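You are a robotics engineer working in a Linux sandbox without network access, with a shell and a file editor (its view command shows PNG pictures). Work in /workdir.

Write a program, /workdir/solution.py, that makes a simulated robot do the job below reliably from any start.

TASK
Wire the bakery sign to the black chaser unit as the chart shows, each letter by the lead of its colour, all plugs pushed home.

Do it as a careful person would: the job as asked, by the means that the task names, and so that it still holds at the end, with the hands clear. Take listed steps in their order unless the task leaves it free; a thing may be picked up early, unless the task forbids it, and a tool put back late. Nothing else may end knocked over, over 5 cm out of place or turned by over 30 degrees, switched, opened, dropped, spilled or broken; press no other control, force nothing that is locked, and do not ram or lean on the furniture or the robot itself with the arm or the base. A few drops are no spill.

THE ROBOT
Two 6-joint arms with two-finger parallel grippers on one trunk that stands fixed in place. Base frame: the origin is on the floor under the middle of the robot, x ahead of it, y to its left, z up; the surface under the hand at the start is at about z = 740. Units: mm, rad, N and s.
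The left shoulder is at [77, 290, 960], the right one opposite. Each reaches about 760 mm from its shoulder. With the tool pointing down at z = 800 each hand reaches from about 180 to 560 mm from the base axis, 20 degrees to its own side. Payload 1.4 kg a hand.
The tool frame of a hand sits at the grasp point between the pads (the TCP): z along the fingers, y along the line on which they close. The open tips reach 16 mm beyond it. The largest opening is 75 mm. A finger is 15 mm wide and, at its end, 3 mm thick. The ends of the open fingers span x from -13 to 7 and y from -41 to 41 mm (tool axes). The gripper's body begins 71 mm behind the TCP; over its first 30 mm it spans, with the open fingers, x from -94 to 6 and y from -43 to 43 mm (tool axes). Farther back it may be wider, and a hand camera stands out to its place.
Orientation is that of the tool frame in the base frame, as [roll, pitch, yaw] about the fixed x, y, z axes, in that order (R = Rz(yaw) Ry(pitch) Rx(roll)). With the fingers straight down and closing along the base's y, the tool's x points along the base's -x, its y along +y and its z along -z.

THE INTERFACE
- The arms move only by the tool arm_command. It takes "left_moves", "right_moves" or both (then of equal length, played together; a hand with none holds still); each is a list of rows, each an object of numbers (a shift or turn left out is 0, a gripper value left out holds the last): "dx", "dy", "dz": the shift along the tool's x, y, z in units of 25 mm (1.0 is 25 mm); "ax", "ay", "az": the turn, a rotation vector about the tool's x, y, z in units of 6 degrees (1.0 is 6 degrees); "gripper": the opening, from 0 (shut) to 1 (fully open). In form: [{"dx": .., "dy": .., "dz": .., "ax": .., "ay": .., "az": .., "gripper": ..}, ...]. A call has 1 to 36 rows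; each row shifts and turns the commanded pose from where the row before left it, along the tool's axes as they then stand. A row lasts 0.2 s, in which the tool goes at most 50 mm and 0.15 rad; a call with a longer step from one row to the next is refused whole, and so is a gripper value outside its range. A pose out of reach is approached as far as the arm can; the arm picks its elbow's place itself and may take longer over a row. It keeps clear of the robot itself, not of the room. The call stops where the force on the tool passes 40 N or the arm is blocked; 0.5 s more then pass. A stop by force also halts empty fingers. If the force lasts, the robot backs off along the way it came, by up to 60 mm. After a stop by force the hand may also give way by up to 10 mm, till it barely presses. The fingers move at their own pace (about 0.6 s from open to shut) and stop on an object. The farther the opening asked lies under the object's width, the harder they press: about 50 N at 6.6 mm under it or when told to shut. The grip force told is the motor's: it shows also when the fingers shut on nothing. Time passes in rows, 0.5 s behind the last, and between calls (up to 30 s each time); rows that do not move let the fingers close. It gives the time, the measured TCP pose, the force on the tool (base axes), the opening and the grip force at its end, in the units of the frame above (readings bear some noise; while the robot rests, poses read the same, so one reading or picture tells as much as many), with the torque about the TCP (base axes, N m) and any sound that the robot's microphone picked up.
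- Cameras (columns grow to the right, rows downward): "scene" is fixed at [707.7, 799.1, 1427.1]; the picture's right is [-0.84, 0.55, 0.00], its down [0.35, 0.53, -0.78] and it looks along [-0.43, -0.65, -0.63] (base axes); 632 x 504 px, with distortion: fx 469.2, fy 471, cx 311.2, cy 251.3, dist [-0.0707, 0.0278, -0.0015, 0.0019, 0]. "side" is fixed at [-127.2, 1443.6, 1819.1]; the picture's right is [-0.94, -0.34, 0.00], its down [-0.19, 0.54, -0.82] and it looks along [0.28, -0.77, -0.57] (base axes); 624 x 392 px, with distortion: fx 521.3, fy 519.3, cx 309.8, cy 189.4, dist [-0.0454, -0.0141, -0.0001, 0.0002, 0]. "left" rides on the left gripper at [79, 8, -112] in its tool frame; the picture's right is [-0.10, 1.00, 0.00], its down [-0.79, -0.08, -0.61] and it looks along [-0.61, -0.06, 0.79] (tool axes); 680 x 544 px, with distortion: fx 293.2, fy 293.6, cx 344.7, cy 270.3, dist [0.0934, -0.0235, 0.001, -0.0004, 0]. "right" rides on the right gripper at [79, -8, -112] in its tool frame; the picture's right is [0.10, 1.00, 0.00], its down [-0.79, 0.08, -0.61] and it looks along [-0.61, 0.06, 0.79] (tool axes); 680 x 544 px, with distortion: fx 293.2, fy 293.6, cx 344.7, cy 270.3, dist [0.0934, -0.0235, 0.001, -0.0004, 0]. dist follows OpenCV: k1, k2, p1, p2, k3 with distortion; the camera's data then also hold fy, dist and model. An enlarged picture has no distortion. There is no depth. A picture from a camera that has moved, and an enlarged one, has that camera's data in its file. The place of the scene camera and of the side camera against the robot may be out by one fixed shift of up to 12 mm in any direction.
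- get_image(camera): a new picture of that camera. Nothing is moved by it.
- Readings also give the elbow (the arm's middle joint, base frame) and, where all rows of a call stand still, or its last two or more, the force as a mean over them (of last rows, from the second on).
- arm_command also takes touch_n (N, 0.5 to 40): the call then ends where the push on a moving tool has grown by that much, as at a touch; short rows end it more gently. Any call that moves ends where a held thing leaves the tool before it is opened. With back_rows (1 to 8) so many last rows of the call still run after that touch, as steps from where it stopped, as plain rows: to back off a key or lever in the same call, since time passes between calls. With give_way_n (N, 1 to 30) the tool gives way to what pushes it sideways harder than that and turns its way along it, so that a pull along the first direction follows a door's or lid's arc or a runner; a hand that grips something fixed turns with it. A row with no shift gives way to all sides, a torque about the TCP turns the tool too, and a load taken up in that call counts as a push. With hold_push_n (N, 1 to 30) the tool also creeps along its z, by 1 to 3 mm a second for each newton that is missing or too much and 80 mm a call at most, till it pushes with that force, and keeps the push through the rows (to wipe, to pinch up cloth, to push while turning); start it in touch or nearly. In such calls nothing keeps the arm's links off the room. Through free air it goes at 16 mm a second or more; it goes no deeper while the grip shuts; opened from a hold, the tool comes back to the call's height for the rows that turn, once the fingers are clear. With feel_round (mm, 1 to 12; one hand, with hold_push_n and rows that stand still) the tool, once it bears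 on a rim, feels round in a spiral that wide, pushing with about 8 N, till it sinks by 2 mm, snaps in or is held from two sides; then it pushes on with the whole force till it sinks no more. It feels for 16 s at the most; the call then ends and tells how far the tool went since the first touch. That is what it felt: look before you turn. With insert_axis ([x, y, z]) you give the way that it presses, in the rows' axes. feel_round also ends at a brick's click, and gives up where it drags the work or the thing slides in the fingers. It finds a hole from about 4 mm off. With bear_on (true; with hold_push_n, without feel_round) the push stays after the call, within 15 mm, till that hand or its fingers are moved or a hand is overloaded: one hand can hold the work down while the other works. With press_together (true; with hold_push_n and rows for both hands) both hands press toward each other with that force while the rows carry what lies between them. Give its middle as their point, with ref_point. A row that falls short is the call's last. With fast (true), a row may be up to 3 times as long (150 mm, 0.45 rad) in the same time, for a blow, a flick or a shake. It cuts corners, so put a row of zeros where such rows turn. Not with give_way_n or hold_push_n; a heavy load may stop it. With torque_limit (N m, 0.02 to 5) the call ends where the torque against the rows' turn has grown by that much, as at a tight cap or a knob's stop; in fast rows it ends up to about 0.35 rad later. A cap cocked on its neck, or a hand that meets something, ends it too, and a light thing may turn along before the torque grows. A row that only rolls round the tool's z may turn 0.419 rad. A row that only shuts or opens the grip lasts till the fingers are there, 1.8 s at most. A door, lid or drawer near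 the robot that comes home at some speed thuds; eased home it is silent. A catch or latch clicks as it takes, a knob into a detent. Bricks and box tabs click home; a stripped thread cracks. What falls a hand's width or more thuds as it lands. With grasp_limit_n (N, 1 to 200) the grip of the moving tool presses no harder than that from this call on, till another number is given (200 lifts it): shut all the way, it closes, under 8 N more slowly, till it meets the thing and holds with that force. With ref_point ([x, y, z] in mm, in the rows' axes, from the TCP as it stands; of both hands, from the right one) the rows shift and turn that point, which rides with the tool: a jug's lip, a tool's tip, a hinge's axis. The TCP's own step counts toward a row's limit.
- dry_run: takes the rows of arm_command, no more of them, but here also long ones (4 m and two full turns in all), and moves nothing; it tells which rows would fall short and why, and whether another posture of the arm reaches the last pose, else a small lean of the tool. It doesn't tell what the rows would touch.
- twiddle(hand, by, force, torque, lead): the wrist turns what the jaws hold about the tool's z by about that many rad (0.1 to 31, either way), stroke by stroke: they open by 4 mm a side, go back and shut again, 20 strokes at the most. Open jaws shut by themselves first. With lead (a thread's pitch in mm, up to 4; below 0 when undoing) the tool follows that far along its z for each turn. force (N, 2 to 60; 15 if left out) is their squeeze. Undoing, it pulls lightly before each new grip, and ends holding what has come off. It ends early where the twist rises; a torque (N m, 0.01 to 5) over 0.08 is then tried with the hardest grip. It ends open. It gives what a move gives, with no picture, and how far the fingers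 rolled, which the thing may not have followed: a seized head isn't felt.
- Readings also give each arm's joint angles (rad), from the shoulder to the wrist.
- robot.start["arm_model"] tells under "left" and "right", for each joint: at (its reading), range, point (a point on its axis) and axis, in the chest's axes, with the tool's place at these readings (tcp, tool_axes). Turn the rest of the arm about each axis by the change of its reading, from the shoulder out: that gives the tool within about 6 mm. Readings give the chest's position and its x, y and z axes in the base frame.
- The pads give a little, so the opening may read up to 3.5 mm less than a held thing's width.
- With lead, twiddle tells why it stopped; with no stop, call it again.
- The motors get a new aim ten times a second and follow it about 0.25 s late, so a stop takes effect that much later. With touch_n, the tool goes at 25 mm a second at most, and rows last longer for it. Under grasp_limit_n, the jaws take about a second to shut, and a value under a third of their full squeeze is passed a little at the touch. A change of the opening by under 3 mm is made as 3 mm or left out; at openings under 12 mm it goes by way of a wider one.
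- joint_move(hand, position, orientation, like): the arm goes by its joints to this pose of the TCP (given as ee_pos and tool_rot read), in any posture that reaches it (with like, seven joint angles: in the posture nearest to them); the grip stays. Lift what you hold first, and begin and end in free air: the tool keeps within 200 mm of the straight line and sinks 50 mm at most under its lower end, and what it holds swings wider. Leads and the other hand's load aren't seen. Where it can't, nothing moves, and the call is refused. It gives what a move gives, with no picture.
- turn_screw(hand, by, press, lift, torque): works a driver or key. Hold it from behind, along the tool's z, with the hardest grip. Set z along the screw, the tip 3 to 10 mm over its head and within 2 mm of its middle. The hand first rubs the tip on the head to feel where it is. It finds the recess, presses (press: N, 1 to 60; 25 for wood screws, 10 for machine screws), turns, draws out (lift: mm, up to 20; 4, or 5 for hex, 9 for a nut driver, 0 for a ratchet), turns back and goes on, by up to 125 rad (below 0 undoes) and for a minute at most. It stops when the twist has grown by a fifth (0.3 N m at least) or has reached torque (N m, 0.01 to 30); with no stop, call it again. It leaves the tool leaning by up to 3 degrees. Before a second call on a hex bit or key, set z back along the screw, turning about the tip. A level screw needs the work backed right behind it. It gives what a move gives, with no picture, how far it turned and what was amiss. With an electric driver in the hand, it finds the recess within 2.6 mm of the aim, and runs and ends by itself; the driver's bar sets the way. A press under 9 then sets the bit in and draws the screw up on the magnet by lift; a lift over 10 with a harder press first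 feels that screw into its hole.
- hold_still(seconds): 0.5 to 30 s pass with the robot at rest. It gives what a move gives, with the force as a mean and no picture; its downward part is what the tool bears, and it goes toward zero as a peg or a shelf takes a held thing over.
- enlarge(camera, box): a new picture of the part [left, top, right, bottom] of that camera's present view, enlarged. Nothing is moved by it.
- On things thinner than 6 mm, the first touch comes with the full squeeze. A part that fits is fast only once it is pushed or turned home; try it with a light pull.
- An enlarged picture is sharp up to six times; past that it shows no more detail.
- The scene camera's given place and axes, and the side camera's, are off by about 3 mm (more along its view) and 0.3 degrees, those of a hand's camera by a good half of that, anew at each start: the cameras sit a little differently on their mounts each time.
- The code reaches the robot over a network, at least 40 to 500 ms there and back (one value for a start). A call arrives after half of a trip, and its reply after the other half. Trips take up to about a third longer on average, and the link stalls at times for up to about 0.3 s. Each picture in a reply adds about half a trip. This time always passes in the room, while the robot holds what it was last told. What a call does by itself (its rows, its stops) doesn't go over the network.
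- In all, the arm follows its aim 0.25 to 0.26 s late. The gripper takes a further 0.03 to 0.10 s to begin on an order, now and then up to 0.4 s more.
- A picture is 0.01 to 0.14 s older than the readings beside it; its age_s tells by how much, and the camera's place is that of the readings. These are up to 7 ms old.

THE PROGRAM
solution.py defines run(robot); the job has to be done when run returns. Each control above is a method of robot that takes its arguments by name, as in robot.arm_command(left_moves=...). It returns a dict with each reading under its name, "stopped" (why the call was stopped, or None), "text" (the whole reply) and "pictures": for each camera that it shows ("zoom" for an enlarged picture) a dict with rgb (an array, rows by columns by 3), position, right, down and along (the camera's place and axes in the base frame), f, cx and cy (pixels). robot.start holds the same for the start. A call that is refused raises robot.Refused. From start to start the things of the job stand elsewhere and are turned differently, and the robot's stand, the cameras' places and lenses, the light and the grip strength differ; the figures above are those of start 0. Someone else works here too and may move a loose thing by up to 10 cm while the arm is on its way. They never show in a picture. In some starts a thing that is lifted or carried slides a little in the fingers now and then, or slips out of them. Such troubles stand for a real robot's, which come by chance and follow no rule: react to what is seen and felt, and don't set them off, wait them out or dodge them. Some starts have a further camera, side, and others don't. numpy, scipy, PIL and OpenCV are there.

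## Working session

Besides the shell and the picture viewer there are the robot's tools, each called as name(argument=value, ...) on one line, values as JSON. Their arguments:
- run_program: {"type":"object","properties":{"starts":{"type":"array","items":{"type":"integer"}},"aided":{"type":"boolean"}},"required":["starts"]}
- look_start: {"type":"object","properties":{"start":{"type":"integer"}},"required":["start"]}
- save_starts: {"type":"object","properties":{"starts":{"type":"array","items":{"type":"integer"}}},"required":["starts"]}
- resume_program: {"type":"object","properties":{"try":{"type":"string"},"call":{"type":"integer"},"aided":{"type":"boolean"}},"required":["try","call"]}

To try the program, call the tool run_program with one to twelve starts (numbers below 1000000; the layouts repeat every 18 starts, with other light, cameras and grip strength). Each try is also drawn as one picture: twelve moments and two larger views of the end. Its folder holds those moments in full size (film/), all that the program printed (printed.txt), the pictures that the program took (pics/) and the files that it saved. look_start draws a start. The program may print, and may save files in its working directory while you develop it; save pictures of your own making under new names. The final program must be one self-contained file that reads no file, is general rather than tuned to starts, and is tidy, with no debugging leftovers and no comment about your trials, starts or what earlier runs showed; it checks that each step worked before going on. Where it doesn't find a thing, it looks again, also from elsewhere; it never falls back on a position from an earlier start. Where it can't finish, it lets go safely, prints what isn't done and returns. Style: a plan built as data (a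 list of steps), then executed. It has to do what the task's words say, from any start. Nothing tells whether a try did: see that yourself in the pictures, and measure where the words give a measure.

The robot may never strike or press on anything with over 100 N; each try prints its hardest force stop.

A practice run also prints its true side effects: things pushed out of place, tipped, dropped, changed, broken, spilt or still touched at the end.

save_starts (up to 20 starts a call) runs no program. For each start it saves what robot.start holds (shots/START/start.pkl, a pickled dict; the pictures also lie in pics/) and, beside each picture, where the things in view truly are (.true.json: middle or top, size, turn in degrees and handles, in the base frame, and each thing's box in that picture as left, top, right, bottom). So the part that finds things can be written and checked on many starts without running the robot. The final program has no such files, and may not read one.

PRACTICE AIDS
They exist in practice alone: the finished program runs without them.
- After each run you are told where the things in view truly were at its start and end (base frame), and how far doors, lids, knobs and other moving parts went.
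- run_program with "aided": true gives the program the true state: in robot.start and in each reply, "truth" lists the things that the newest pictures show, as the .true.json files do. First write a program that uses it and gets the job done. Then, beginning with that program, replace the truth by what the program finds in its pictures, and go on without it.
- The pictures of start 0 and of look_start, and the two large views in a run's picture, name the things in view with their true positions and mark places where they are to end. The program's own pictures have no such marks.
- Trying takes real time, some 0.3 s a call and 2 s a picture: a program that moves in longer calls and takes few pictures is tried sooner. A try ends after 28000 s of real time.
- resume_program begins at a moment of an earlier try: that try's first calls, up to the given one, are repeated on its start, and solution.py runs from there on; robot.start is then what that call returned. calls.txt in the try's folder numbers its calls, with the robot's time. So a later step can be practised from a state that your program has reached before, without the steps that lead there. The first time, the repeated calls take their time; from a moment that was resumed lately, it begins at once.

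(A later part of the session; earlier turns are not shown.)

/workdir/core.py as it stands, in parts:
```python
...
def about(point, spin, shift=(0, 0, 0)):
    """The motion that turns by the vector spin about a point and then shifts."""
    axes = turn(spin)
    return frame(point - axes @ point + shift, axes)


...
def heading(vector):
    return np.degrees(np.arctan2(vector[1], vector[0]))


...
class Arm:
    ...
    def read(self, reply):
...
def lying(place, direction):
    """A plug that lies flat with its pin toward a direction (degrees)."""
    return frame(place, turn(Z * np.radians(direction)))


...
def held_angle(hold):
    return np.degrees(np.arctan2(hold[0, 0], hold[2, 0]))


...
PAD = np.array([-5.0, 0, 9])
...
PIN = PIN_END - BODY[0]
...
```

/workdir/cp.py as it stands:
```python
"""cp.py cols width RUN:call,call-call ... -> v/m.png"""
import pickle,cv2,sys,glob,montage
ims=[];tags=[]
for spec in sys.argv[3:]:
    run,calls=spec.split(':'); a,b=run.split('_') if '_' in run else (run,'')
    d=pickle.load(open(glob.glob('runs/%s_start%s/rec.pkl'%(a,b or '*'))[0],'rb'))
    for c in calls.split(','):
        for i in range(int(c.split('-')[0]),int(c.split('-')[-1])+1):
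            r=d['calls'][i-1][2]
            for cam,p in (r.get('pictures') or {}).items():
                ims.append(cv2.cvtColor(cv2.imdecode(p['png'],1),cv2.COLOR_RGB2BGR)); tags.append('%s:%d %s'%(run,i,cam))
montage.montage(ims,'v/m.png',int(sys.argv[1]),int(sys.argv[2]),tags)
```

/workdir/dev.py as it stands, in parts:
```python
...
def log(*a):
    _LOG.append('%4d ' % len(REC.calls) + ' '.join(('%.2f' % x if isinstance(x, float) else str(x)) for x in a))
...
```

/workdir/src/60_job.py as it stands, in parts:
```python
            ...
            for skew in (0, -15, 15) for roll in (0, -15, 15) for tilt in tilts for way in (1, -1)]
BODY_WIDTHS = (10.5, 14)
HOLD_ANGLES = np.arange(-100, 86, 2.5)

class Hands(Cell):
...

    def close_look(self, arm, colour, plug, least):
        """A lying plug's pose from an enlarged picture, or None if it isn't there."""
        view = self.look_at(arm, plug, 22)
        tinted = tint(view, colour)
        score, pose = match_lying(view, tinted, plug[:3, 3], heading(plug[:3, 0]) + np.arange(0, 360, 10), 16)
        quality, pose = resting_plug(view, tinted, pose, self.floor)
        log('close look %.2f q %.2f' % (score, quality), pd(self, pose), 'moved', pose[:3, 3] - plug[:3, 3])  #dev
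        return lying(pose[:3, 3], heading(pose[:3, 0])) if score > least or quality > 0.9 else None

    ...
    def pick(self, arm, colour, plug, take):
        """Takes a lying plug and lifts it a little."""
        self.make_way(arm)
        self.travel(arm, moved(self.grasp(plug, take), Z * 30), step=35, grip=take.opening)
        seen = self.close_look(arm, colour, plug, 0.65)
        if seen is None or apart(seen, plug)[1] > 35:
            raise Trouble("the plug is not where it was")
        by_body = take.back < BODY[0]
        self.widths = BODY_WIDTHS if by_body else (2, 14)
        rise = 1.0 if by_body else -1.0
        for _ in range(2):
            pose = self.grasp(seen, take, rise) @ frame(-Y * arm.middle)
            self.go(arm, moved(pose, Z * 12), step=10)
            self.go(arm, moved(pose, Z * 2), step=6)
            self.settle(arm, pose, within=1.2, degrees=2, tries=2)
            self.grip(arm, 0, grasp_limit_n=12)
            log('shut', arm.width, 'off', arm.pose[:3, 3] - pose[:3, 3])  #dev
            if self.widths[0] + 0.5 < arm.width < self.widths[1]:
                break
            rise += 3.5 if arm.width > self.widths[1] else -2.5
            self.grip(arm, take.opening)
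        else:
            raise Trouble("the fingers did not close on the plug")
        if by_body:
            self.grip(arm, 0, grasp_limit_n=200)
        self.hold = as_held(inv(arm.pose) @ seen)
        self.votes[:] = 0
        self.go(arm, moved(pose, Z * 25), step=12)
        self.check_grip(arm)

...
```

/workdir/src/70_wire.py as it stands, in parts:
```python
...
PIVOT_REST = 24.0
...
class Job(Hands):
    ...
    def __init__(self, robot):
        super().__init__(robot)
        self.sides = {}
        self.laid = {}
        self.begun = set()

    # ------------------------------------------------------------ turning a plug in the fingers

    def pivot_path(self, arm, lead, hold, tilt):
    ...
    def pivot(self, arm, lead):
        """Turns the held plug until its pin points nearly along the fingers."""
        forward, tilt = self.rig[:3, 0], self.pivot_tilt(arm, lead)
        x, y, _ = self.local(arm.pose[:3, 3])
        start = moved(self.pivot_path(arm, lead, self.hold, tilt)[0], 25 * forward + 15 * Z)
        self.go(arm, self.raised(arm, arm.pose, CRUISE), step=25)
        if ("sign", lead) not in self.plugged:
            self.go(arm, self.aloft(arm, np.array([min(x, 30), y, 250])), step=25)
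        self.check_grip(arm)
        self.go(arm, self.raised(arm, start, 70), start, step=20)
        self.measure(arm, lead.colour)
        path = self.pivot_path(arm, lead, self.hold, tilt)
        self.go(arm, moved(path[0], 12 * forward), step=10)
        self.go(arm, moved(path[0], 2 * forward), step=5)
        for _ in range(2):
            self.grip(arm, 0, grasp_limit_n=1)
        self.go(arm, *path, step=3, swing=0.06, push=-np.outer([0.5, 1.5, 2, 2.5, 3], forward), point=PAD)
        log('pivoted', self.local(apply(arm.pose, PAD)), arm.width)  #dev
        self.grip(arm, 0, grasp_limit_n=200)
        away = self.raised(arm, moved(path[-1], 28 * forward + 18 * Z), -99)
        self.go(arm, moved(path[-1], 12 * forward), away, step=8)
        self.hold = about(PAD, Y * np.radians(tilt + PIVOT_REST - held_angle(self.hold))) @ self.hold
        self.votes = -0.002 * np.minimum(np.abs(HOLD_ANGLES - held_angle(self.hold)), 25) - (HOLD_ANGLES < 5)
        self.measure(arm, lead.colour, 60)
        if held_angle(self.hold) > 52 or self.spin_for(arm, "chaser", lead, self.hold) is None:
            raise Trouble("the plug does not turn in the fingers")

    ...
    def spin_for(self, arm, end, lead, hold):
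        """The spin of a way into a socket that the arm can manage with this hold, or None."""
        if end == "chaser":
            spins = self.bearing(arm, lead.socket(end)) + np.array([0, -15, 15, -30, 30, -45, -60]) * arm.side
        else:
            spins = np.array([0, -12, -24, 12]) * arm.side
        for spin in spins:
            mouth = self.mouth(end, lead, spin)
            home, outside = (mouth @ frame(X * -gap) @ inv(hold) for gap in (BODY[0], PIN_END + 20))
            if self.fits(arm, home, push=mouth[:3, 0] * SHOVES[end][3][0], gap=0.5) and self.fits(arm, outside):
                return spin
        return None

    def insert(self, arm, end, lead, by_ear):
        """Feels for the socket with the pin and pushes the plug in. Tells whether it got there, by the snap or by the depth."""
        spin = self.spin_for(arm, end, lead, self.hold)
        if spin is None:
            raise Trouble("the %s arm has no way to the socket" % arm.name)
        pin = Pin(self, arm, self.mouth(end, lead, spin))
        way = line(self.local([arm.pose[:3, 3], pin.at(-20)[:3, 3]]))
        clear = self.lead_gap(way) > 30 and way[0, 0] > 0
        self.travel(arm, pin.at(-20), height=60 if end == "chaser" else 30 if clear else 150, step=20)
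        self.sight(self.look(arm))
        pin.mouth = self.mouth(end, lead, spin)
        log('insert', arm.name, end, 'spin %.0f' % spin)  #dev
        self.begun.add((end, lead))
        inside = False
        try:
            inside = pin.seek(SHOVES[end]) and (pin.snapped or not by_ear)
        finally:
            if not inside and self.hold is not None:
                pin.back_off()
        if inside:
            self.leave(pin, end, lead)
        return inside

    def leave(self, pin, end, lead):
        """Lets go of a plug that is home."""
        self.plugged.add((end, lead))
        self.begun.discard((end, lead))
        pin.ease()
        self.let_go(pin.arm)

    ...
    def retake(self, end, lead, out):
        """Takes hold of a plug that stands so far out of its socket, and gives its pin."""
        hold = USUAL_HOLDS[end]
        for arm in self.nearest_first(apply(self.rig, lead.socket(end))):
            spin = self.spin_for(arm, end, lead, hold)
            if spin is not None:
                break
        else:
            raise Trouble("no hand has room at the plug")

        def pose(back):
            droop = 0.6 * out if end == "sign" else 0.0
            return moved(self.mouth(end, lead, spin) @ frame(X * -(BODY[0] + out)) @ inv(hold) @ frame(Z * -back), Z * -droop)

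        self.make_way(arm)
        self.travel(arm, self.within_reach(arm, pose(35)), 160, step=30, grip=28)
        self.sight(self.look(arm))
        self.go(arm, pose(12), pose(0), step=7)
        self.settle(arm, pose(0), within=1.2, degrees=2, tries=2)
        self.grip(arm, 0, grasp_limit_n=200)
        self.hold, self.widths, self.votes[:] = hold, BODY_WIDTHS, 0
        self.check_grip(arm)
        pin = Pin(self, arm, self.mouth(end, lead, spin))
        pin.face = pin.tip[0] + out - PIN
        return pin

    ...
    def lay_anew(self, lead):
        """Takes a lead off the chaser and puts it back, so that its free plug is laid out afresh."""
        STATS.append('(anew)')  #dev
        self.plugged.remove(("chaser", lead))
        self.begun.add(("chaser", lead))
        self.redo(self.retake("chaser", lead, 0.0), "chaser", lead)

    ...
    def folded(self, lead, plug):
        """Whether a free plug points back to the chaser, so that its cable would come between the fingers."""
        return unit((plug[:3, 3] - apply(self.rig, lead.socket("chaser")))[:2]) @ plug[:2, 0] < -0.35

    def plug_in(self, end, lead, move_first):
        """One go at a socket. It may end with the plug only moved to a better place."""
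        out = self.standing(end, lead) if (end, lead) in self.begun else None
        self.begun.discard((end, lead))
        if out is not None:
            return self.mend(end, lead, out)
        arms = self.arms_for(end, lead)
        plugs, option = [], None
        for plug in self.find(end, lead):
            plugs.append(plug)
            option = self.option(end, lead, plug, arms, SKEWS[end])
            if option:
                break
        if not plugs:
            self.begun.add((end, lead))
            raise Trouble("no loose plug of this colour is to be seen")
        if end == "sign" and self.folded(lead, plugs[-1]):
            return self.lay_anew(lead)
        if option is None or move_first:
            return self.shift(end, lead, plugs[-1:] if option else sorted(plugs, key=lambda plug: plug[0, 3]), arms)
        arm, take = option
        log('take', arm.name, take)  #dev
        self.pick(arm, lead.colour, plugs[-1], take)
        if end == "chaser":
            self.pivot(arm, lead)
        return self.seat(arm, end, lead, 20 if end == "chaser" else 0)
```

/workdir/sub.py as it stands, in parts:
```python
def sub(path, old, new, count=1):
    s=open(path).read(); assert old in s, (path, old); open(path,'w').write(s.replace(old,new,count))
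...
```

View /workdir/v/m.png

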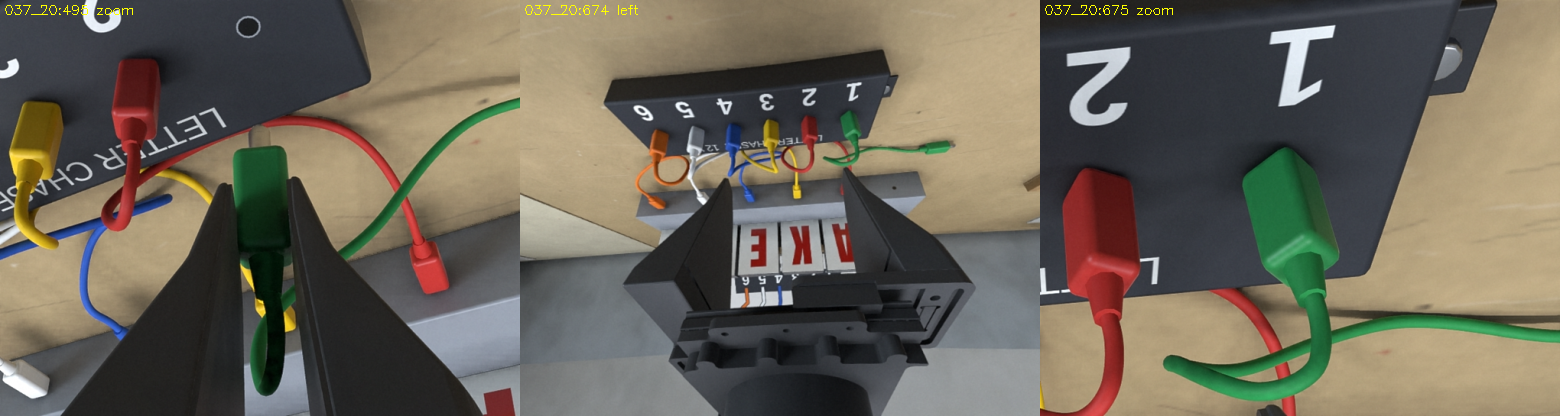

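```bash
cd /workdir && python3 cp.py 3 520 037_20:807,809,813 037_6:396,404,430; grep -n "TROUBLE" -B4 runs/035_start*/log.txt | cut -c1-220 | head -60
```

```text
runs/035_start1/log.txt-86- 244 shift right Take(way=1, tilt=15, roll=15, back=23, opening=18, skew=0) to rig [ 106.1 -186.4  -29.6] h -60 (0, -18, 18)
runs/035_start1/log.txt-87- 246 close look 0.69 q 0.84 rig [ 159.3 -229.1  -29.6] h -61 moved [-3.4 -0.6  0.1]
runs/035_start1/log.txt-88- 251 shut 1.70 off [1.4 3.3 0.8]
runs/035_start1/log.txt-89- 256 shut 0.00 off [0.1 0.1 0.1]
runs/035_start1/log.txt:90: 257 TROUBLE the fingers did not close on the plug
--
runs/035_start1/log.txt-93- 261 close look 0.72 q 0.86 rig [ 159.4 -238.1  -29.4] h -60 moved [-3.3 -0.   0.2]
runs/035_start1/log.txt-94- 265    [stopped: stopped in row 2 (right hand): the held thing left the tool; the commanded pose is now the measured one]
runs/035_start1/log.txt-95- 265 shut 0.00 off [-0.6  0.  -1. ]
runs/035_start1/log.txt-96- 270 shut 0.70 off [1.  1.6 0.6]
runs/035_start1/log.txt:97: 271 TROUBLE the fingers did not close on the plug
--
runs/035_start5/log.txt-79- 235 survey right white [('0.88', 'rig [ 162.  -203.7  -29.6] h -63')] [array([  2., -63.,  12.]), array([ 166., -207.,  -30.])]
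runs/035_start5/log.txt-80- 236 close look 0.93 q 0.98 rig [ 162.  -201.4  -29.4] h -64 moved [-0.   2.3  0.2]
runs/035_start5/log.txt-81- 236 shift right Take(way=1, tilt=15, roll=15, back=23, opening=18, skew=0) to rig [ 106.1 -186.4  -29.6] h -64 (0, -18, 18)
runs/035_start5/log.txt-82- 238 close look 0.68 q 0.31 rig [ 157.  -193.7  -29.5] h 131 moved [-5.   7.7 -0. ]
runs/035_start5/log.txt:83: 238 TROUBLE the plug is not where it was
--
runs/035_start5/log.txt-86- 241 shift right Take(way=1, tilt=15, roll=15, back=23, opening=18, skew=0) to rig [ 106.1 -186.4  -29.6] h -63 (0, -18, 18)
runs/035_start5/log.txt-87- 243 close look 0.77 q 0.80 rig [ 161.7 -203.   -29.5] h -63 moved [-0.3 -1.3 -0. ]
runs/035_start5/log.txt-88- 247 shut 0.00 off [-0.9  0.2 -0.2]
runs/035_start5/log.txt-89- 252 shut 0.00 off [ 0.1  0.7 -0.2]
runs/035_start5/log.txt:90: 253 TROUBLE the fingers did not close on the plug
--
runs/035_start5/log.txt-93- 256 shift right Take(way=1, tilt=15, roll=15, back=23, opening=18, skew=0) to rig [ 106.1 -186.4  -29.6] h -67 (0, -18, 18)
runs/035_start5/log.txt-94- 258 close look 0.74 q 0.80 rig [ 161.4 -201.5  -29.5] h -66 moved [-1.5  0.6 -0.1]
runs/035_start5/log.txt-95- 263 shut 2.90 off [-0.4  0.3  0.4]
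runs/035_start5/log.txt-96- 264    [stopped: stopped in row 4 (right hand): the held thing left the tool; the commanded pose is now the measured one]
runs/035_start5/log.txt:97: 264 TROUBLE the plug has left the fingers
```

View /workdir/v/m.png

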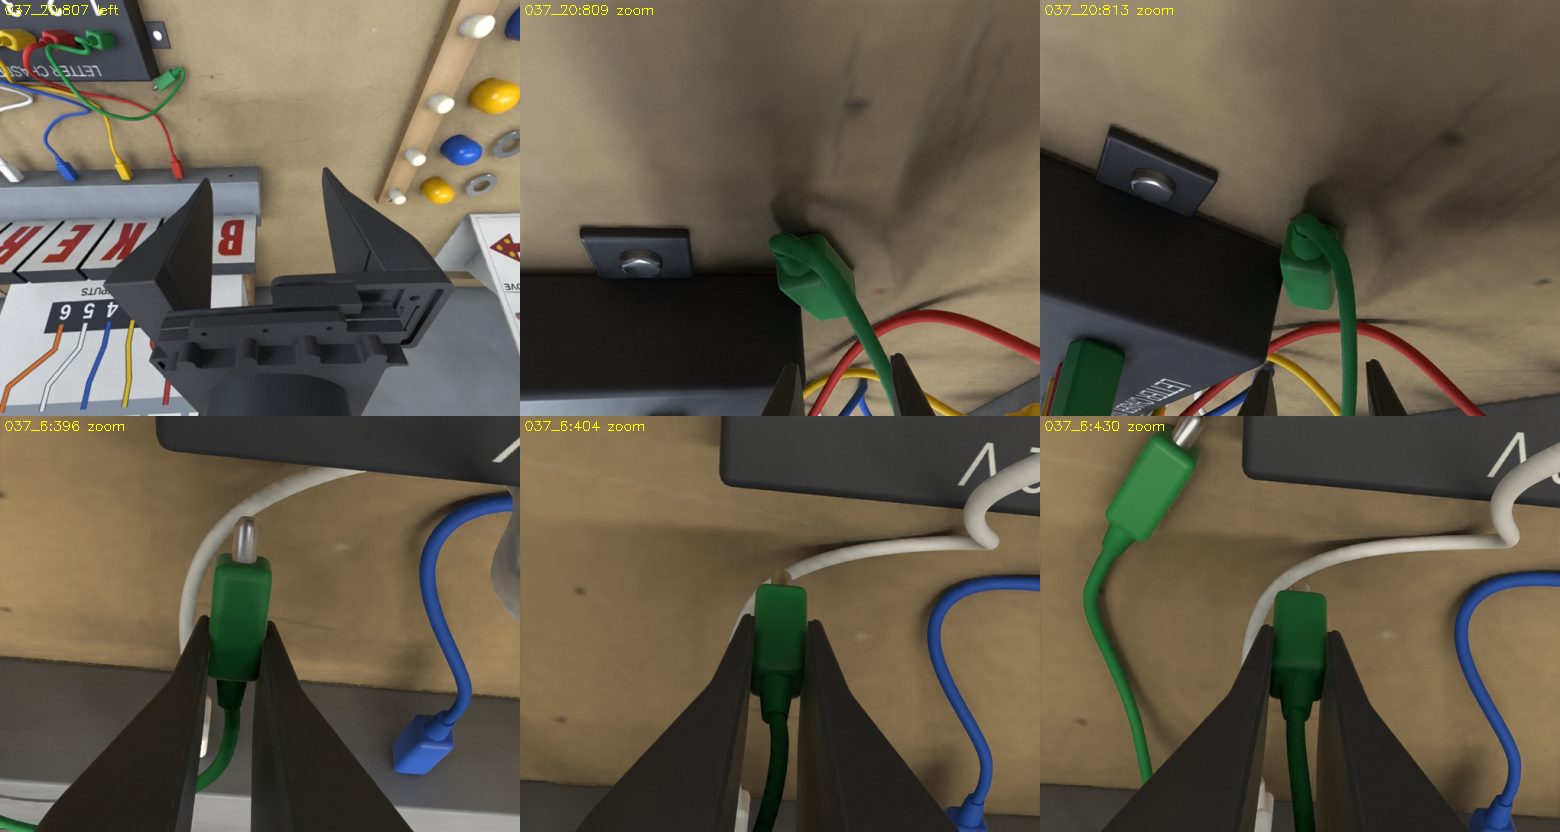

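```bash
cd /workdir && cat > a36.py <<'E'
import glob,re,sys
import numpy as np
rows=[]
for f in sorted(sum([glob.glob('runs/%s_*/log.txt'%r) for r in sys.argv[1:]],[])):
    L=open(f).read().split('\n'); cur=None
    for l in L:
        if 'pivoted' in l: cur=dict(f=f[5:-8],g=[],sc=[],pecks=0,force=None,face=None,snap=False); rows.append(cur)
        elif cur is None: continue
        elif 'in hand' in l and not cur['pecks']:
            m=re.search(r'in hand ([\d.]+) c .*? g (-?[\d.]+) .* guess .* g (-?[\d.]+)',l); cur['g'].append(float(m[2])); cur['sc'].append(float(m[1])); cur.setdefault('exp',float(m[3]))
        elif 'face:' in l: cur['face']=float(re.search(r'light (-?[\d.]+)',l)[1])
        elif 'peck' in l: cur['pecks']+=1
        elif 'shove' in l: cur['force']=int(re.search(r'shove (\d+)',l)[1])
        elif 'snap' in l: cur['snap']=True
        elif '=====' in l or 'survey' in l or 'pop' in l: cur=None
for r in sorted(rows,key=lambda r:r['g'][-1]-r['exp']): print(r['f'],r['exp'],r['g'],r['sc'],r['face'],r['pecks'],r['force'],r['snap'])
E
python3 a36.py 035 037
```

```text
037_start6 24.0 [7.7] [0.72] None 0 None False
037_start6 24.0 [9.6] [0.73] None 0 None False
035_start1 24.0 [12.4, 12.4] [0.81, 0.76] 1.2 4 21 True
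037_start20 24.0 [24.7, 14.5] [0.81, 0.74] 0.1 3 21 True
037_start3 24.0 [14.9, 14.8] [0.89, 0.79] -0.8 1 13 True
037_start6 24.0 [10.4, 14.8] [0.78, 0.9] -1.2 1 17 True
037_start20 24.0 [17.3, 17.4] [0.76, 0.74] 1.7 1 17 True
035_start4 24.0 [17.3, 17.5] [0.85, 0.99] 2.0 1 21 True
035_start8 24.0 [17.2, 17.6] [0.73, 0.68] 1.1 2 17 True
035_start5 24.0 [19.5, 19.6] [0.72, 0.7] -0.8 1 13 True
035_start1 24.0 [12.0, 19.7] [0.78, 0.8] 1.4 1 17 True
037_start20 24.0 [10.1, 19.9] [0.77, 0.74] -3.0 1 13 True
037_start20 24.0 [18.1, 19.9] [0.75, 0.77] 1.3 2 13 True
037_start6 24.0 [12.1, 19.9] [0.76, 0.73] -2.7 1 17 True
035_start8 24.0 [19.8, 20.0] [0.87, 0.74] 1.3 2 17 True
037_start23 24.0 [22.0, 22.1] [0.73, 0.66] 0.3 1 25 True
035_start1 24.0 [9.6, 22.2] [0.78, 0.89] 2.8 1 27 True
037_start6 24.0 [18.2, 22.2] [0.82, 0.78] 1.0 1 17 True
035_start10 24.0 [20.6, 22.3] [0.8, 0.87] 1.1 1 17 True
037_start20 24.0 [12.4, 22.4] [0.79, 0.78] -0.9 1 17 True
035_start10 24.0 [23.2, 23.2] [0.88, 0.82] 0.7 1 13 True
037_start23 24.0 [24.4, 24.7] [0.81, 0.9] 1.7 1 17 True
035_start1 24.0 [14.8, 25.0] [0.84, 0.81] -0.4 1 21 True
035_start10 24.0 [24.7, 25.1] [0.77, 0.76] -0.6 1 17 True
037_start23 24.0 [24.9, 25.1] [0.9, 0.94] 1.1 1 17 True
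037_start3 24.0 [24.8, 25.1] [0.86, 0.89] 0.5 1 25 True
035_start10 24.0 [25.0, 25.2] [0.91, 0.77] 1.5 1 21 True
037_start6 24.0 [19.8, 25.3] [0.85, 0.96] 0.3 1 13 True
035_start5 24.0 [23.1, 25.4] [0.86, 0.78] 1.3 1 17 True
037_start3 24.0 [29.4, 25.7] [0.98, 0.86] 0.6 1 13 True
037_start3 24.0 [27.0, 27.1] [0.8, 0.85] 1.0 1 13 True
037_start3 24.0 [25.0, 27.1] [0.89, 0.91] 2.6 1 17 True
037_start23 24.0 [20.0, 27.2] [0.77, 0.93] 1.5 1 17 True
037_start3 24.0 [27.0, 27.3] [0.97, 0.91] 1.3 1 17 True
035_start8 24.0 [25.4, 27.4] [0.8, 0.86] 2.6 1 17 True
035_start2 24.0 [27.3, 27.5] [0.9, 0.83] 1.4 1 13 True
037_start23 24.0 [24.9, 27.5] [0.88, 0.78] 2.0 1 21 True
035_start5 24.0 [27.3, 27.6] [0.92, 0.77] 0.9 1 17 True
035_start4 24.0 [27.3, 27.7] [0.94, 0.76] 0.9 1 17 True
035_start8 24.0 [29.4, 27.8] [0.92, 0.77] 1.3 1 13 True
035_start8 24.0 [29.6, 27.9] [0.92, 0.79] 1.3 1 13 True
035_start1 24.0 [25.5, 29.5] [0.85, 0.73] 1.3 1 17 True
035_start5 24.0 [27.6, 29.6] [0.92, 0.94] 0.7 1 17 True
035_start10 24.0 [29.5, 29.7] [0.96, 0.88] 3.6 1 21 True
035_start5 24.0 [29.6, 29.8] [0.91, 0.87] 1.0 1 17 True
035_start5 24.0 [29.5, 29.9] [0.94, 0.69] 2.4 1 17 True
037_start23 24.0 [27.3, 29.9] [0.95, 0.77] 0.7 1 17 True
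037_start6 24.0 [27.8, 29.9] [0.89, 0.93] 0.3 1 17 True
035_start1 24.0 [19.4, 30.0] [0.65, 0.9] 1.0 2 17 True
035_start10 24.0 [29.4, 30.0] [0.93, 0.78] 3.3 1 17 True
035_start4 24.0 [29.7, 30.0] [0.94, 0.95] 1.7 1 21 True
035_start2 24.0 [31.9, 30.1] [0.91, 0.95] 2.2 1 17 True
035_start4 24.0 [29.7, 30.1] [0.86, 0.72] 1.4 1 13 True
035_start2 24.0 [30.1, 30.3] [0.89, 0.87] 0.8 1 13 True
037_start20 24.0 [29.7, 30.3] [0.75, 0.71] -10.3 0 32 False
035_start4 24.0 [31.9, 32.0] [0.85, 0.85] 1.8 1 17 True
037_start6 24.0 [17.5, 32.0] [0.73, 0.85] 2.2 1 17 True
035_start4 24.0 [31.9, 32.2] [0.92, 0.92] 2.1 1 17 True
037_start20 24.0 [15.1, 34.7] [0.64, 0.75] 1.6 1 29 True
035_start8 24.0 [32.4, 34.8] [0.9, 0.72] 2.0 2 13 True
035_start2 24.0 [36.9, 35.2] [0.95, 0.78] 1.4 1 13 True
035_start2 24.0 [34.9, 37.1] [0.81, 0.68] 2.0 2 17 True
035_start2 24.0 [37.1, 37.7] [0.88, 0.67] 2.1 1 17 True
```

```bash
cd /workdir && grep -n "blue lead into letter" -A32 runs/037_start20/log.txt | cut -c1-200; grep -n "orange lead into letter" -A45 runs/037_start6/log.txt | cut -c1-200 | head -60;  grep -n "white lead into letter" -A45 runs/035_start4/log.txt | cut -c1-200 | head -50
```

```text
58: 185 ===== plug the blue lead into letter E t=362
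59- 188 survey right blue [('0.99', 'rig [  85.3 -200.8  -29.6] h -99')] [array([ -3., -22.,  13.]), array([  83., -203.,  -29.])]
60- 188 take left Take(way=1, tilt=22, roll=8, back=4.6, opening=30, skew=0)
61- 191 close look 1.00 q 0.99 rig [  85.9 -202.4  -29.5] h -100 moved [ 0.5 -1.6  0.1]
62- 196 shut 12.70 off [-1.7 -0.9  0. ]
63- 199 in hand 0.60 c [-7.9  2.8 16.1] g -68.1 tip [-29.2   2.9  24.7] guess c [-5.2  0.  17.6] g -67.8
64- 201 insert left sign spin 0
65- 207 face: last 2.9 light 4.4 pressed 7.1 [6.8 0.9] [7.1 5.5 0.8] [-15.6   3.3   0.9]
66- 210 peck [ 0. -1.] landed [ 1.4 -0.1] gain 0.4 [7.5 5.1 1.3]
67- 213 peck [-0.2 -1.5] landed [ 2.3 -0.5] gain 0.9 [8.  4.8 0.9]
68- 217 peck [-0.2 -1.5] landed [ 1.5 -0.4] gain 0.9 [8.  4.7 1.5]
69- 221 peck [-0.5 -1.5] landed [ 0.7 -0.1] gain 0.8 [7.9 4.3 1.6]
70- 224 peck [-0.5 -1.8] landed [ 0.3 -0.8] gain 0.6 [7.7 4.1 0.6]
71- 227 peck [-0.2 -2.5] landed [ 0.2 -0.8] gain 0.7 [7.8 3.7 1. ]
72- 230 peck [-0.2 -2.8] landed [-0.1 -1. ] gain 0.4 [7.5 3.8 0.6]
73- 233 peck [ 0. -3.] landed [-0.4 -1. ] gain 0.3 [ 7.4  3.4 -0.1]
74- 236 peck [ 0. -3.] landed [-0.3 -1. ] gain 0.1 [7.2 3.4 0. ]
75- 239 peck [ 0.2 -3. ] landed [-0.2 -1.1] gain 0.1 [7.2 3.3 0.8]
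76- 242 peck [ 0.2 -3.2] landed [-0.3 -1.8] gain 0.2 [ 7.3  3.5 -0.4]
77- 245 peck [ 0.5 -3.2] landed [-0.2 -2. ] gain -0.1 [7.  2.8 0.1]
78- 248 peck [-0.8  1.2] landed [-0.5 -1.5] gain -0.3 [ 6.8  2.8 -0.6]
79- 251 peck [-0.8  1.2] landed [-0.6 -1.5] gain -0.6 [ 6.4  2.1 -0.3]
80- 255 in hand 0.83 c [-11.3   0.5  20.8] g -71.9 tip [-33.1   0.5  27.9] guess c [-7.9  2.8 16.1] g -68.1
81- 257 insert left sign spin 0
82- 264 face: last 6.9 light 7.6 pressed 11.8 [2.9 0.2] [11.8  2.8 -0.1] [-4.9 -0.9  2.1]
83- 268 peck [ 0.  -1.2] landed [ 0.6 -1.2] gain 2.8 [12.1  2.7 -0.4]
84- 269    shove 13: depth 3.8 [11.3  1.8 -1.4] 11.90
85- 270    [heard: snap]
86- 270    shove 16: depth 6.6 [14.1  0.4 -1. ] 11.90
87- 273 ===== plug the white lead into output 5 t=554
88- 275 survey left white [('0.95', 'rig [202.4 443.3 -29.6] h 36'), ('0.95', 'rig [-76.6 321.6 -29.6] h -165'), ('0.61', 'rig [-67.1 501.2 -29.6] h 24'), ('0.57', 'rig [ 16.3 497.9 -29.6] h -120'), (
89- 275 take left Take(way=-1, tilt=-10, roll=0, back=10.5, opening=30, skew=0)
90- 277 close look 0.96 q 0.87 rig [-74.9 322.2 -29.1] h -165 moved [1.6 0.6 0.5]
198: 558 ===== plug the orange lead into letter Y t=1088
199- 567    [heard: pop]
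200- 570 in hand 0.70 c [-6.6 -1.3 20.5] g 27.3 tip [ 3.9 -1.4 40.9] guess c [-4.  0. 20.] g 24.0
201- 570 landing [  95.  -264.5  -29.6] 25
202- 574 in hand 0.73 c [-7.4 -1.1 22.5] g 27.4 tip [ 3.2 -1.2 42.9] guess c [-6.6 -1.3 20.5] g 27.3
203- 576 insert right chaser spin 84
204- 581 face: last 1.4 light 1.8 pressed 2.5 [ 9.4 -1.8] [ 2.5  9.8 -2.9] [-0.7 -1.1 11.9]
205- 584 peck [0.  1.5] landed [0.8 1.7] gain 3.3 [5.7 2.8 1.4]
206- 585    shove 13: depth 5.6 [7.4 0.9 1.3] 12.10
207- 586    [heard: snap]
208- 586    shove 17: depth 8.5 [10.3  1.6  2. ] 12.10
209- 591 survey right orange [('0.99', 'rig [  52.3 -182.6  -29.6] h -90'), ('0.51', 'rig [ 46.5 -55.3 -29.6] h 117')] []
210- 591 take left Take(way=1, tilt=22, roll=0, back=4.6, opening=30, skew=0)
211- 594 close look 0.99 q 0.85 rig [  52.2 -188.   -29.1] h -88 moved [-0.  -5.4  0.5]
212- 599 shut 12.60 off [-3.7 -0.3  0.1]
213- 602 in hand 0.59 c [-6.7  0.1 15.3] g -68.1 tip [-28.1   0.1  23.9] guess c [-7.3  0.  15.1] g -68.1
214- 604 insert left sign spin 0
215- 610 face: last 8.2 light 8.5 pressed 11.1 [5.8 0.3] [11.1  9.   1.1] [-18.3  12.8   1. ]
216- 613 peck [ 0. -1.] landed [ 1.2 -1.6] gain 0.0 [11.1  3.3 -3.3]
217- 616 peck [-0.5 -0.5] landed [ 0.2 -1.4] gain 0.4 [11.4  2.1 -1.8]
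218- 619 peck [-0.5  0.2] landed [ 0.6 -0.7] gain 0.5 [11.6  3.1 -1.3]
219- 622 peck [-1.   0.2] landed [-0.3 -0.1] gain 0.2 [11.3  2.2 -1.2]
220- 625 peck [-1.  -2.5] landed [-1.7 -3.6] gain 0.1 [11.2  1.3 -7.8]
221- 628 peck [-1.5 -1.5] landed [-1.3  0.6] gain 0.5 [11.6  1.2  0.2]
222- 631 peck [-1.5 -1.8] landed [-2.3 -1.7] gain 0.3 [11.4 -0.1 -3.1]
223- 634 peck [ 0.2 -3.2] landed [0.9 2.4] gain 3.0 [14.1  4.9  4.2]
224- 635    shove 13: depth 3.7 [12.2  3.2  2.7] 12.10
225- 636    shove 16: depth 3.7 [12.2  3.3  3.4] 12.10
226- 637    shove 19: depth 4.4 [12.9  3.2  3.5] 12.10
227- 638    shove 21: depth 4.5 [13.   3.1  3.7] 12.10
228- 639    shove 22: depth 5.4 [13.9  3.5  2. ] 12.10
229- 640    shove 23: depth 6.0 [14.5  3.   2.8] 12.10
230- 649 in hand 0.64 c [-5.6 -0.3 12.1] g -57.6 tip [-25.1  -0.3  24.4] guess c [-6.7  0.1 15.3] g -68.1
231- 651 insert left sign spin 0
232- 656 face: last 4.4 light 5.5 pressed 7.8 [7.9 1.4] [ 7.8 10.6  2.4] [-4.9 -4.8 -0.3]
233- 659 peck [ 0.  -0.8] landed [2.3 0.3] gain 4.0 [11.8  4.1  2.3]
234- 660    [heard: snap]
235- 660    shove 13: depth 9.5 [15.   3.1  0.6] 12.10
236- 663 ===== check the plugs t=1340
237- 666 standing chaser green 0 marks 6 1.00 out 0.5 [0. 0.]
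238- 668 standing chaser red 0 marks 6 0.90 out -1.0 [0.  1.5]
239- 670 standing chaser yellow 0 marks 6 1.00 out 0.5 [0. 0.]
240- 673 standing chaser blue 0 marks 6 0.94 out 0.5 [1.5 0. ]
241- 675 standing chaser white 0 marks 6 0.79 out -0.0 [0. 0.]
242- 679 standing chaser orange 0 marks 6 1.00 out 1.0 [0. 0.]
243- 683 standing sign green 0 marks 0 0.96 out -1.5 [0. 0.]
81: 233 ===== plug the white lead into letter R t=499
82- 236 survey right white [('0.84', 'rig [ 149.1 -227.5  -29.6] h -69')] [array([  8., -61.,  12.]), array([ 157., -228.,  -30.])]
83- 237 close look 0.94 q 0.94 rig [ 148.1 -225.   -29.4] h -70 moved [-1.   2.5  0.2]
84- 237 take right Take(way=1, tilt=22, roll=8, back=4.6, opening=30, skew=0)
85- 239 close look 1.00 q 1.00 rig [ 148.7 -223.8  -29.3] h -70 moved [0.5 1.2 0.2]
86- 244 shut 12.50 off [-2.4  0.2 -0.7]
87- 247 in hand 0.52 c [-8.6 -0.8 14.5] g -67.9 tip [-29.9  -0.9  23.2] guess c [-7.5  0.  17.7] g -67.7
88- 249 insert right sign spin 0
89- 254 face: last -0.2 light 1.0 pressed 2.4 [ 7.  -1.9] [ 2.4  5.1 -1.7] [-20.3  -6.8   1.2]
90- 257 peck [ 0.  -0.2] landed [-1.8 -3.8] gain 0.1 [ 2.5 -3.1 -2.9]
91- 260 peck [ 0.  -0.2] landed [-0.8  3.8] gain 3.1 [ 5.5 -2.2  4.7]
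92- 261    shove 13: depth 3.3 [ 4.3 -1.2  3.7] 12.20
93- 262    shove 16: depth 4.7 [ 5.7 -0.8  4.6] 12.20
94- 263    shove 19: depth 5.3 [ 6.3 -0.6  4.1] 12.20
95- 264    [stopped: stopped in row 11 (right hand): the force on the tool passed its limit at 40 N (the readings are from after the stop); the commanded pose is now the measured one]
96- 264    shove 21: depth 5.5 [ 6.5 -1.3  3.4] 12.20
97- 265    [stopped: stopped in row 14 (right hand): the force on the tool passed its limit at 40 N (the readings are from after the stop); the commanded pose is now the measured one]
98- 265    shove 22: depth 5.3 [ 6.3 -1.3  3.5] 12.20
99- 266    [stopped: stopped in row 13 (right hand): the force on the tool passed its limit at 40 N (the readings are from after the stop); the commanded pose is now the measured one]
100- 266    shove 23: depth 5.2 [ 6.1 -1.3  3.2] 12.20
101- 270 in hand 0.23 c [-15.7  -1.8  11.8] g -55.0 tip [-34.6  -1.8  25. ] guess c [-7.5  0.  17.7] g -67.7
102- 272 insert right sign spin 0
103- 277 face: last 2.0 light 2.9 pressed 5.9 [4.3 6.7] [5.9 1.5 8.4] [-6.9 -4.  -4.6]
104- 280 peck [ 0. -1.] landed [3.8 7. ] gain -0.3 [5.6 0.2 8.1]
105- 283 peck [ 0. -1.] landed [3.2 5.8] gain -0.2 [ 5.7 -0.9  7.4]
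106- 286 peck [ 0. -1.] landed [2.8 5.6] gain -0.2 [ 5.7 -1.   7.5]
107- 289 peck [ 0. -1.] landed [2.6 5.5] gain -0.2 [ 5.7 -1.2  7. ]
108- 292 peck [ 0. -1.] landed [0.7 4.7] gain -0.4 [ 5.5 -1.4  6.5]
109- 295 peck [ 0. -1.] landed [0.7 4.7] gain -0.5 [ 5.3 -1.6  5.8]
110- 298 peck [ 0. -1.] landed [0.5 4.3] gain -0.8 [ 5.1 -1.6  5.7]
111- 301 peck [ 0. -1.] landed [-0.3  3.8] gain -0.8 [ 5.  -2.   5.1]
112- 304 peck [ 0. -1.] landed [-0.3  3.6] gain -0.8 [ 5.  -2.   4.9]
113- 307 peck [ 0. -1.] landed [-0.7  3.3] gain -1.1 [ 4.8 -2.1  4.6]
114- 310 peck [ 0. -1.] landed [-0.7  2.5] gain -1.4 [ 4.4 -2.4  3.7]
115- 313 peck [ 0. -1.] landed [-1. -3.] gain -3.0 [ 2.9 -2.6 -3.7]
116- 316 peck [ 0.  -0.8] landed [-2.1 -8.4] gain -1.1 [ 2.3 -3.  -7.8]
117- 319 peck [ 0.  -0.8] landed [-16.9 -26.8] gain -3.5 [ -0.1 -22.8 -25.2]
118- 322 in hand 0.66 c [-12.8  -0.5  19.2] g -79.4 tip [-35.4  -0.6  23.4] guess c [-7.5  0.  17.7] g -67.7
119- 324 insert right sign spin 12
120- 330 face: last 3.6 light 3.5 pressed 6.2 [8.8 0.8] [6.2 7.  3. ] [-6.2  1.2  0.3]
121- 333 peck [ 0.  -1.5] landed [-0.6 -1.3] gain 2.2 [ 8.4 -1.6  0.2]
122- 334    shove 13: depth 4.7 [ 8.2 -0.4 -0.8] 12.20
123- 335    shove 16: depth 5.8 [ 9.3 -0.1 -0.1] 12.20
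124- 336    [heard: snap]
125- 336    shove 19: depth 9.7 [13.2  0.4 -0.6] 12.20
126- 339 ===== plug the red lead into output 2 t=757
```

```bash
cd /workdir && cp -r src src_v5 && python3 - <<'E'
from sub import *
W='src/70_wire.py'; J='src/60_job.py'; R='src/80_run.py'
sub(W,'''        self.laid = {}
        self.begun = set()
''','''        self.laid = {}
        self.spins = {}
        self.begun = set()
        self.relaid = set()
''')
sub(W,'''        self.hold = about(PAD, Y * np.radians(tilt + PIVOT_REST - held_angle(self.hold))) @ self.hold
        self.votes = -0.002 * np.minimum(np.abs(HOLD_ANGLES - held_angle(self.hold)), 25) - (HOLD_ANGLES < 5)
''','''        usual = tilt + PIVOT_REST
        self.hold = about(PAD, Y * np.radians(usual - held_angle(self.hold))) @ self.hold
        self.votes = -0.002 * np.minimum(np.abs(HOLD_ANGLES - usual), 25) - (HOLD_ANGLES < usual - 5)
''')
sub(W,'''        for spin in spins:
            mouth = self.mouth(end, lead, spin)
''','''        for spin in np.r_[self.spins.get((arm, end, lead), []), spins]:
            mouth = self.mouth(end, lead, spin)
''')
sub(W,'''        self.begun.add((end, lead))
        inside = False
''','''        self.begun.add((end, lead))
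        self.spins[arm, end, lead] = spin
        inside = False
''')
sub(W,'''self.hold, self.widths, self.votes[:] = hold, BODY_WIDTHS, 0''','''self.hold, self.widths, self.votes[:] = hold, (BODY_WIDTHS[0], BODY_DIAGONAL), 0''')
sub(J,'''BODY_WIDTHS = (10.5, 14)
''','''BODY_WIDTHS, BODY_DIAGONAL = (10.5, 14), 17.5
''')
sub(W,'''        self.begun.discard((end, lead))
        if out is not None:
''','''        if out is None or out >= PIN - 2:
            self.begun.discard((end, lead))
        if out is not None:
''')
sub(W,'''        if end == "sign" and self.folded(lead, plugs[-1]):
            return self.lay_anew(lead)
        if option is None or move_first:
''','''        folded = end == "sign" and self.folded(lead, plugs[-1])
        if folded and lead not in self.relaid:
            return self.lay_anew(lead)
        if option is None or folded or move_first:
''')
sub(W,'''        self.plugged.remove(("chaser", lead))
        self.begun.add(("chaser", lead))
''','''        self.relaid.add(lead)
        self.plugged.remove(("chaser", lead))
        self.begun.add(("chaser", lead))
''')
sub(J,'''    def close_look(self, arm, colour, plug, least):
        """A lying plug's pose from an enlarged picture, or None if it isn't there."""''','''    def close_look(self, arm, colour, plug, least, swing=180):
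        """A lying plug's pose from an enlarged picture, or None if it isn't there or is turned by more than swing."""''')
sub(J,"heading(plug[:3, 0]) + np.arange(0, 360, 10), 16)","heading(plug[:3, 0]) + np.arange(-swing, swing + 1, 10), 16)")
sub(J,"seen = self.close_look(arm, colour, plug, 0.65)","seen = self.close_look(arm, colour, plug, 0.65, 60)")
sub(J,"return lying(pose[:3, 3], heading(pose[:3, 0])) if score > least or quality > 0.9 else None","return lying(pose[:3, 3], heading(pose[:3, 0])) if score > least or quality > 0.9 else None")
E
grep -n "def wire" -A22 src/80_run.py; ./build.sh ew.py
```

```text
58:    def wire(self, end, lead):
59-        """Has goes at a socket until its plug is home."""
60-        misses = 0
61-        for go in range(10 if end == "sign" else 7):
62-            if end == "sign" and ("chaser", lead) not in self.plugged:
63-                raise Trouble("its other end is not in")
64-            try:
65-                if end == "sign" and go == 5:
66-                    self.lay_anew(lead)
67-                self.plug_in(end, lead, move_first=misses % 3 == 2)
68-                misses = 0
69-            except Exception as trouble:
70-                print("%s: %s" % (lead.task(end), trouble))
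71-                log('TROUBLE', trouble if isinstance(trouble, Trouble) else _tb.format_exc())  #dev
72-                STATS.append('T')  #dev
73-                misses += 1
74-                self.recover(lead)
75-            if (end, lead) in self.plugged:
76-                return
77-        raise Trouble("it did not come off in several goes")
78-
79-    def inspect(self):
80-        """Looks at every plug that went in, and strikes off those that are no longer home."""
```

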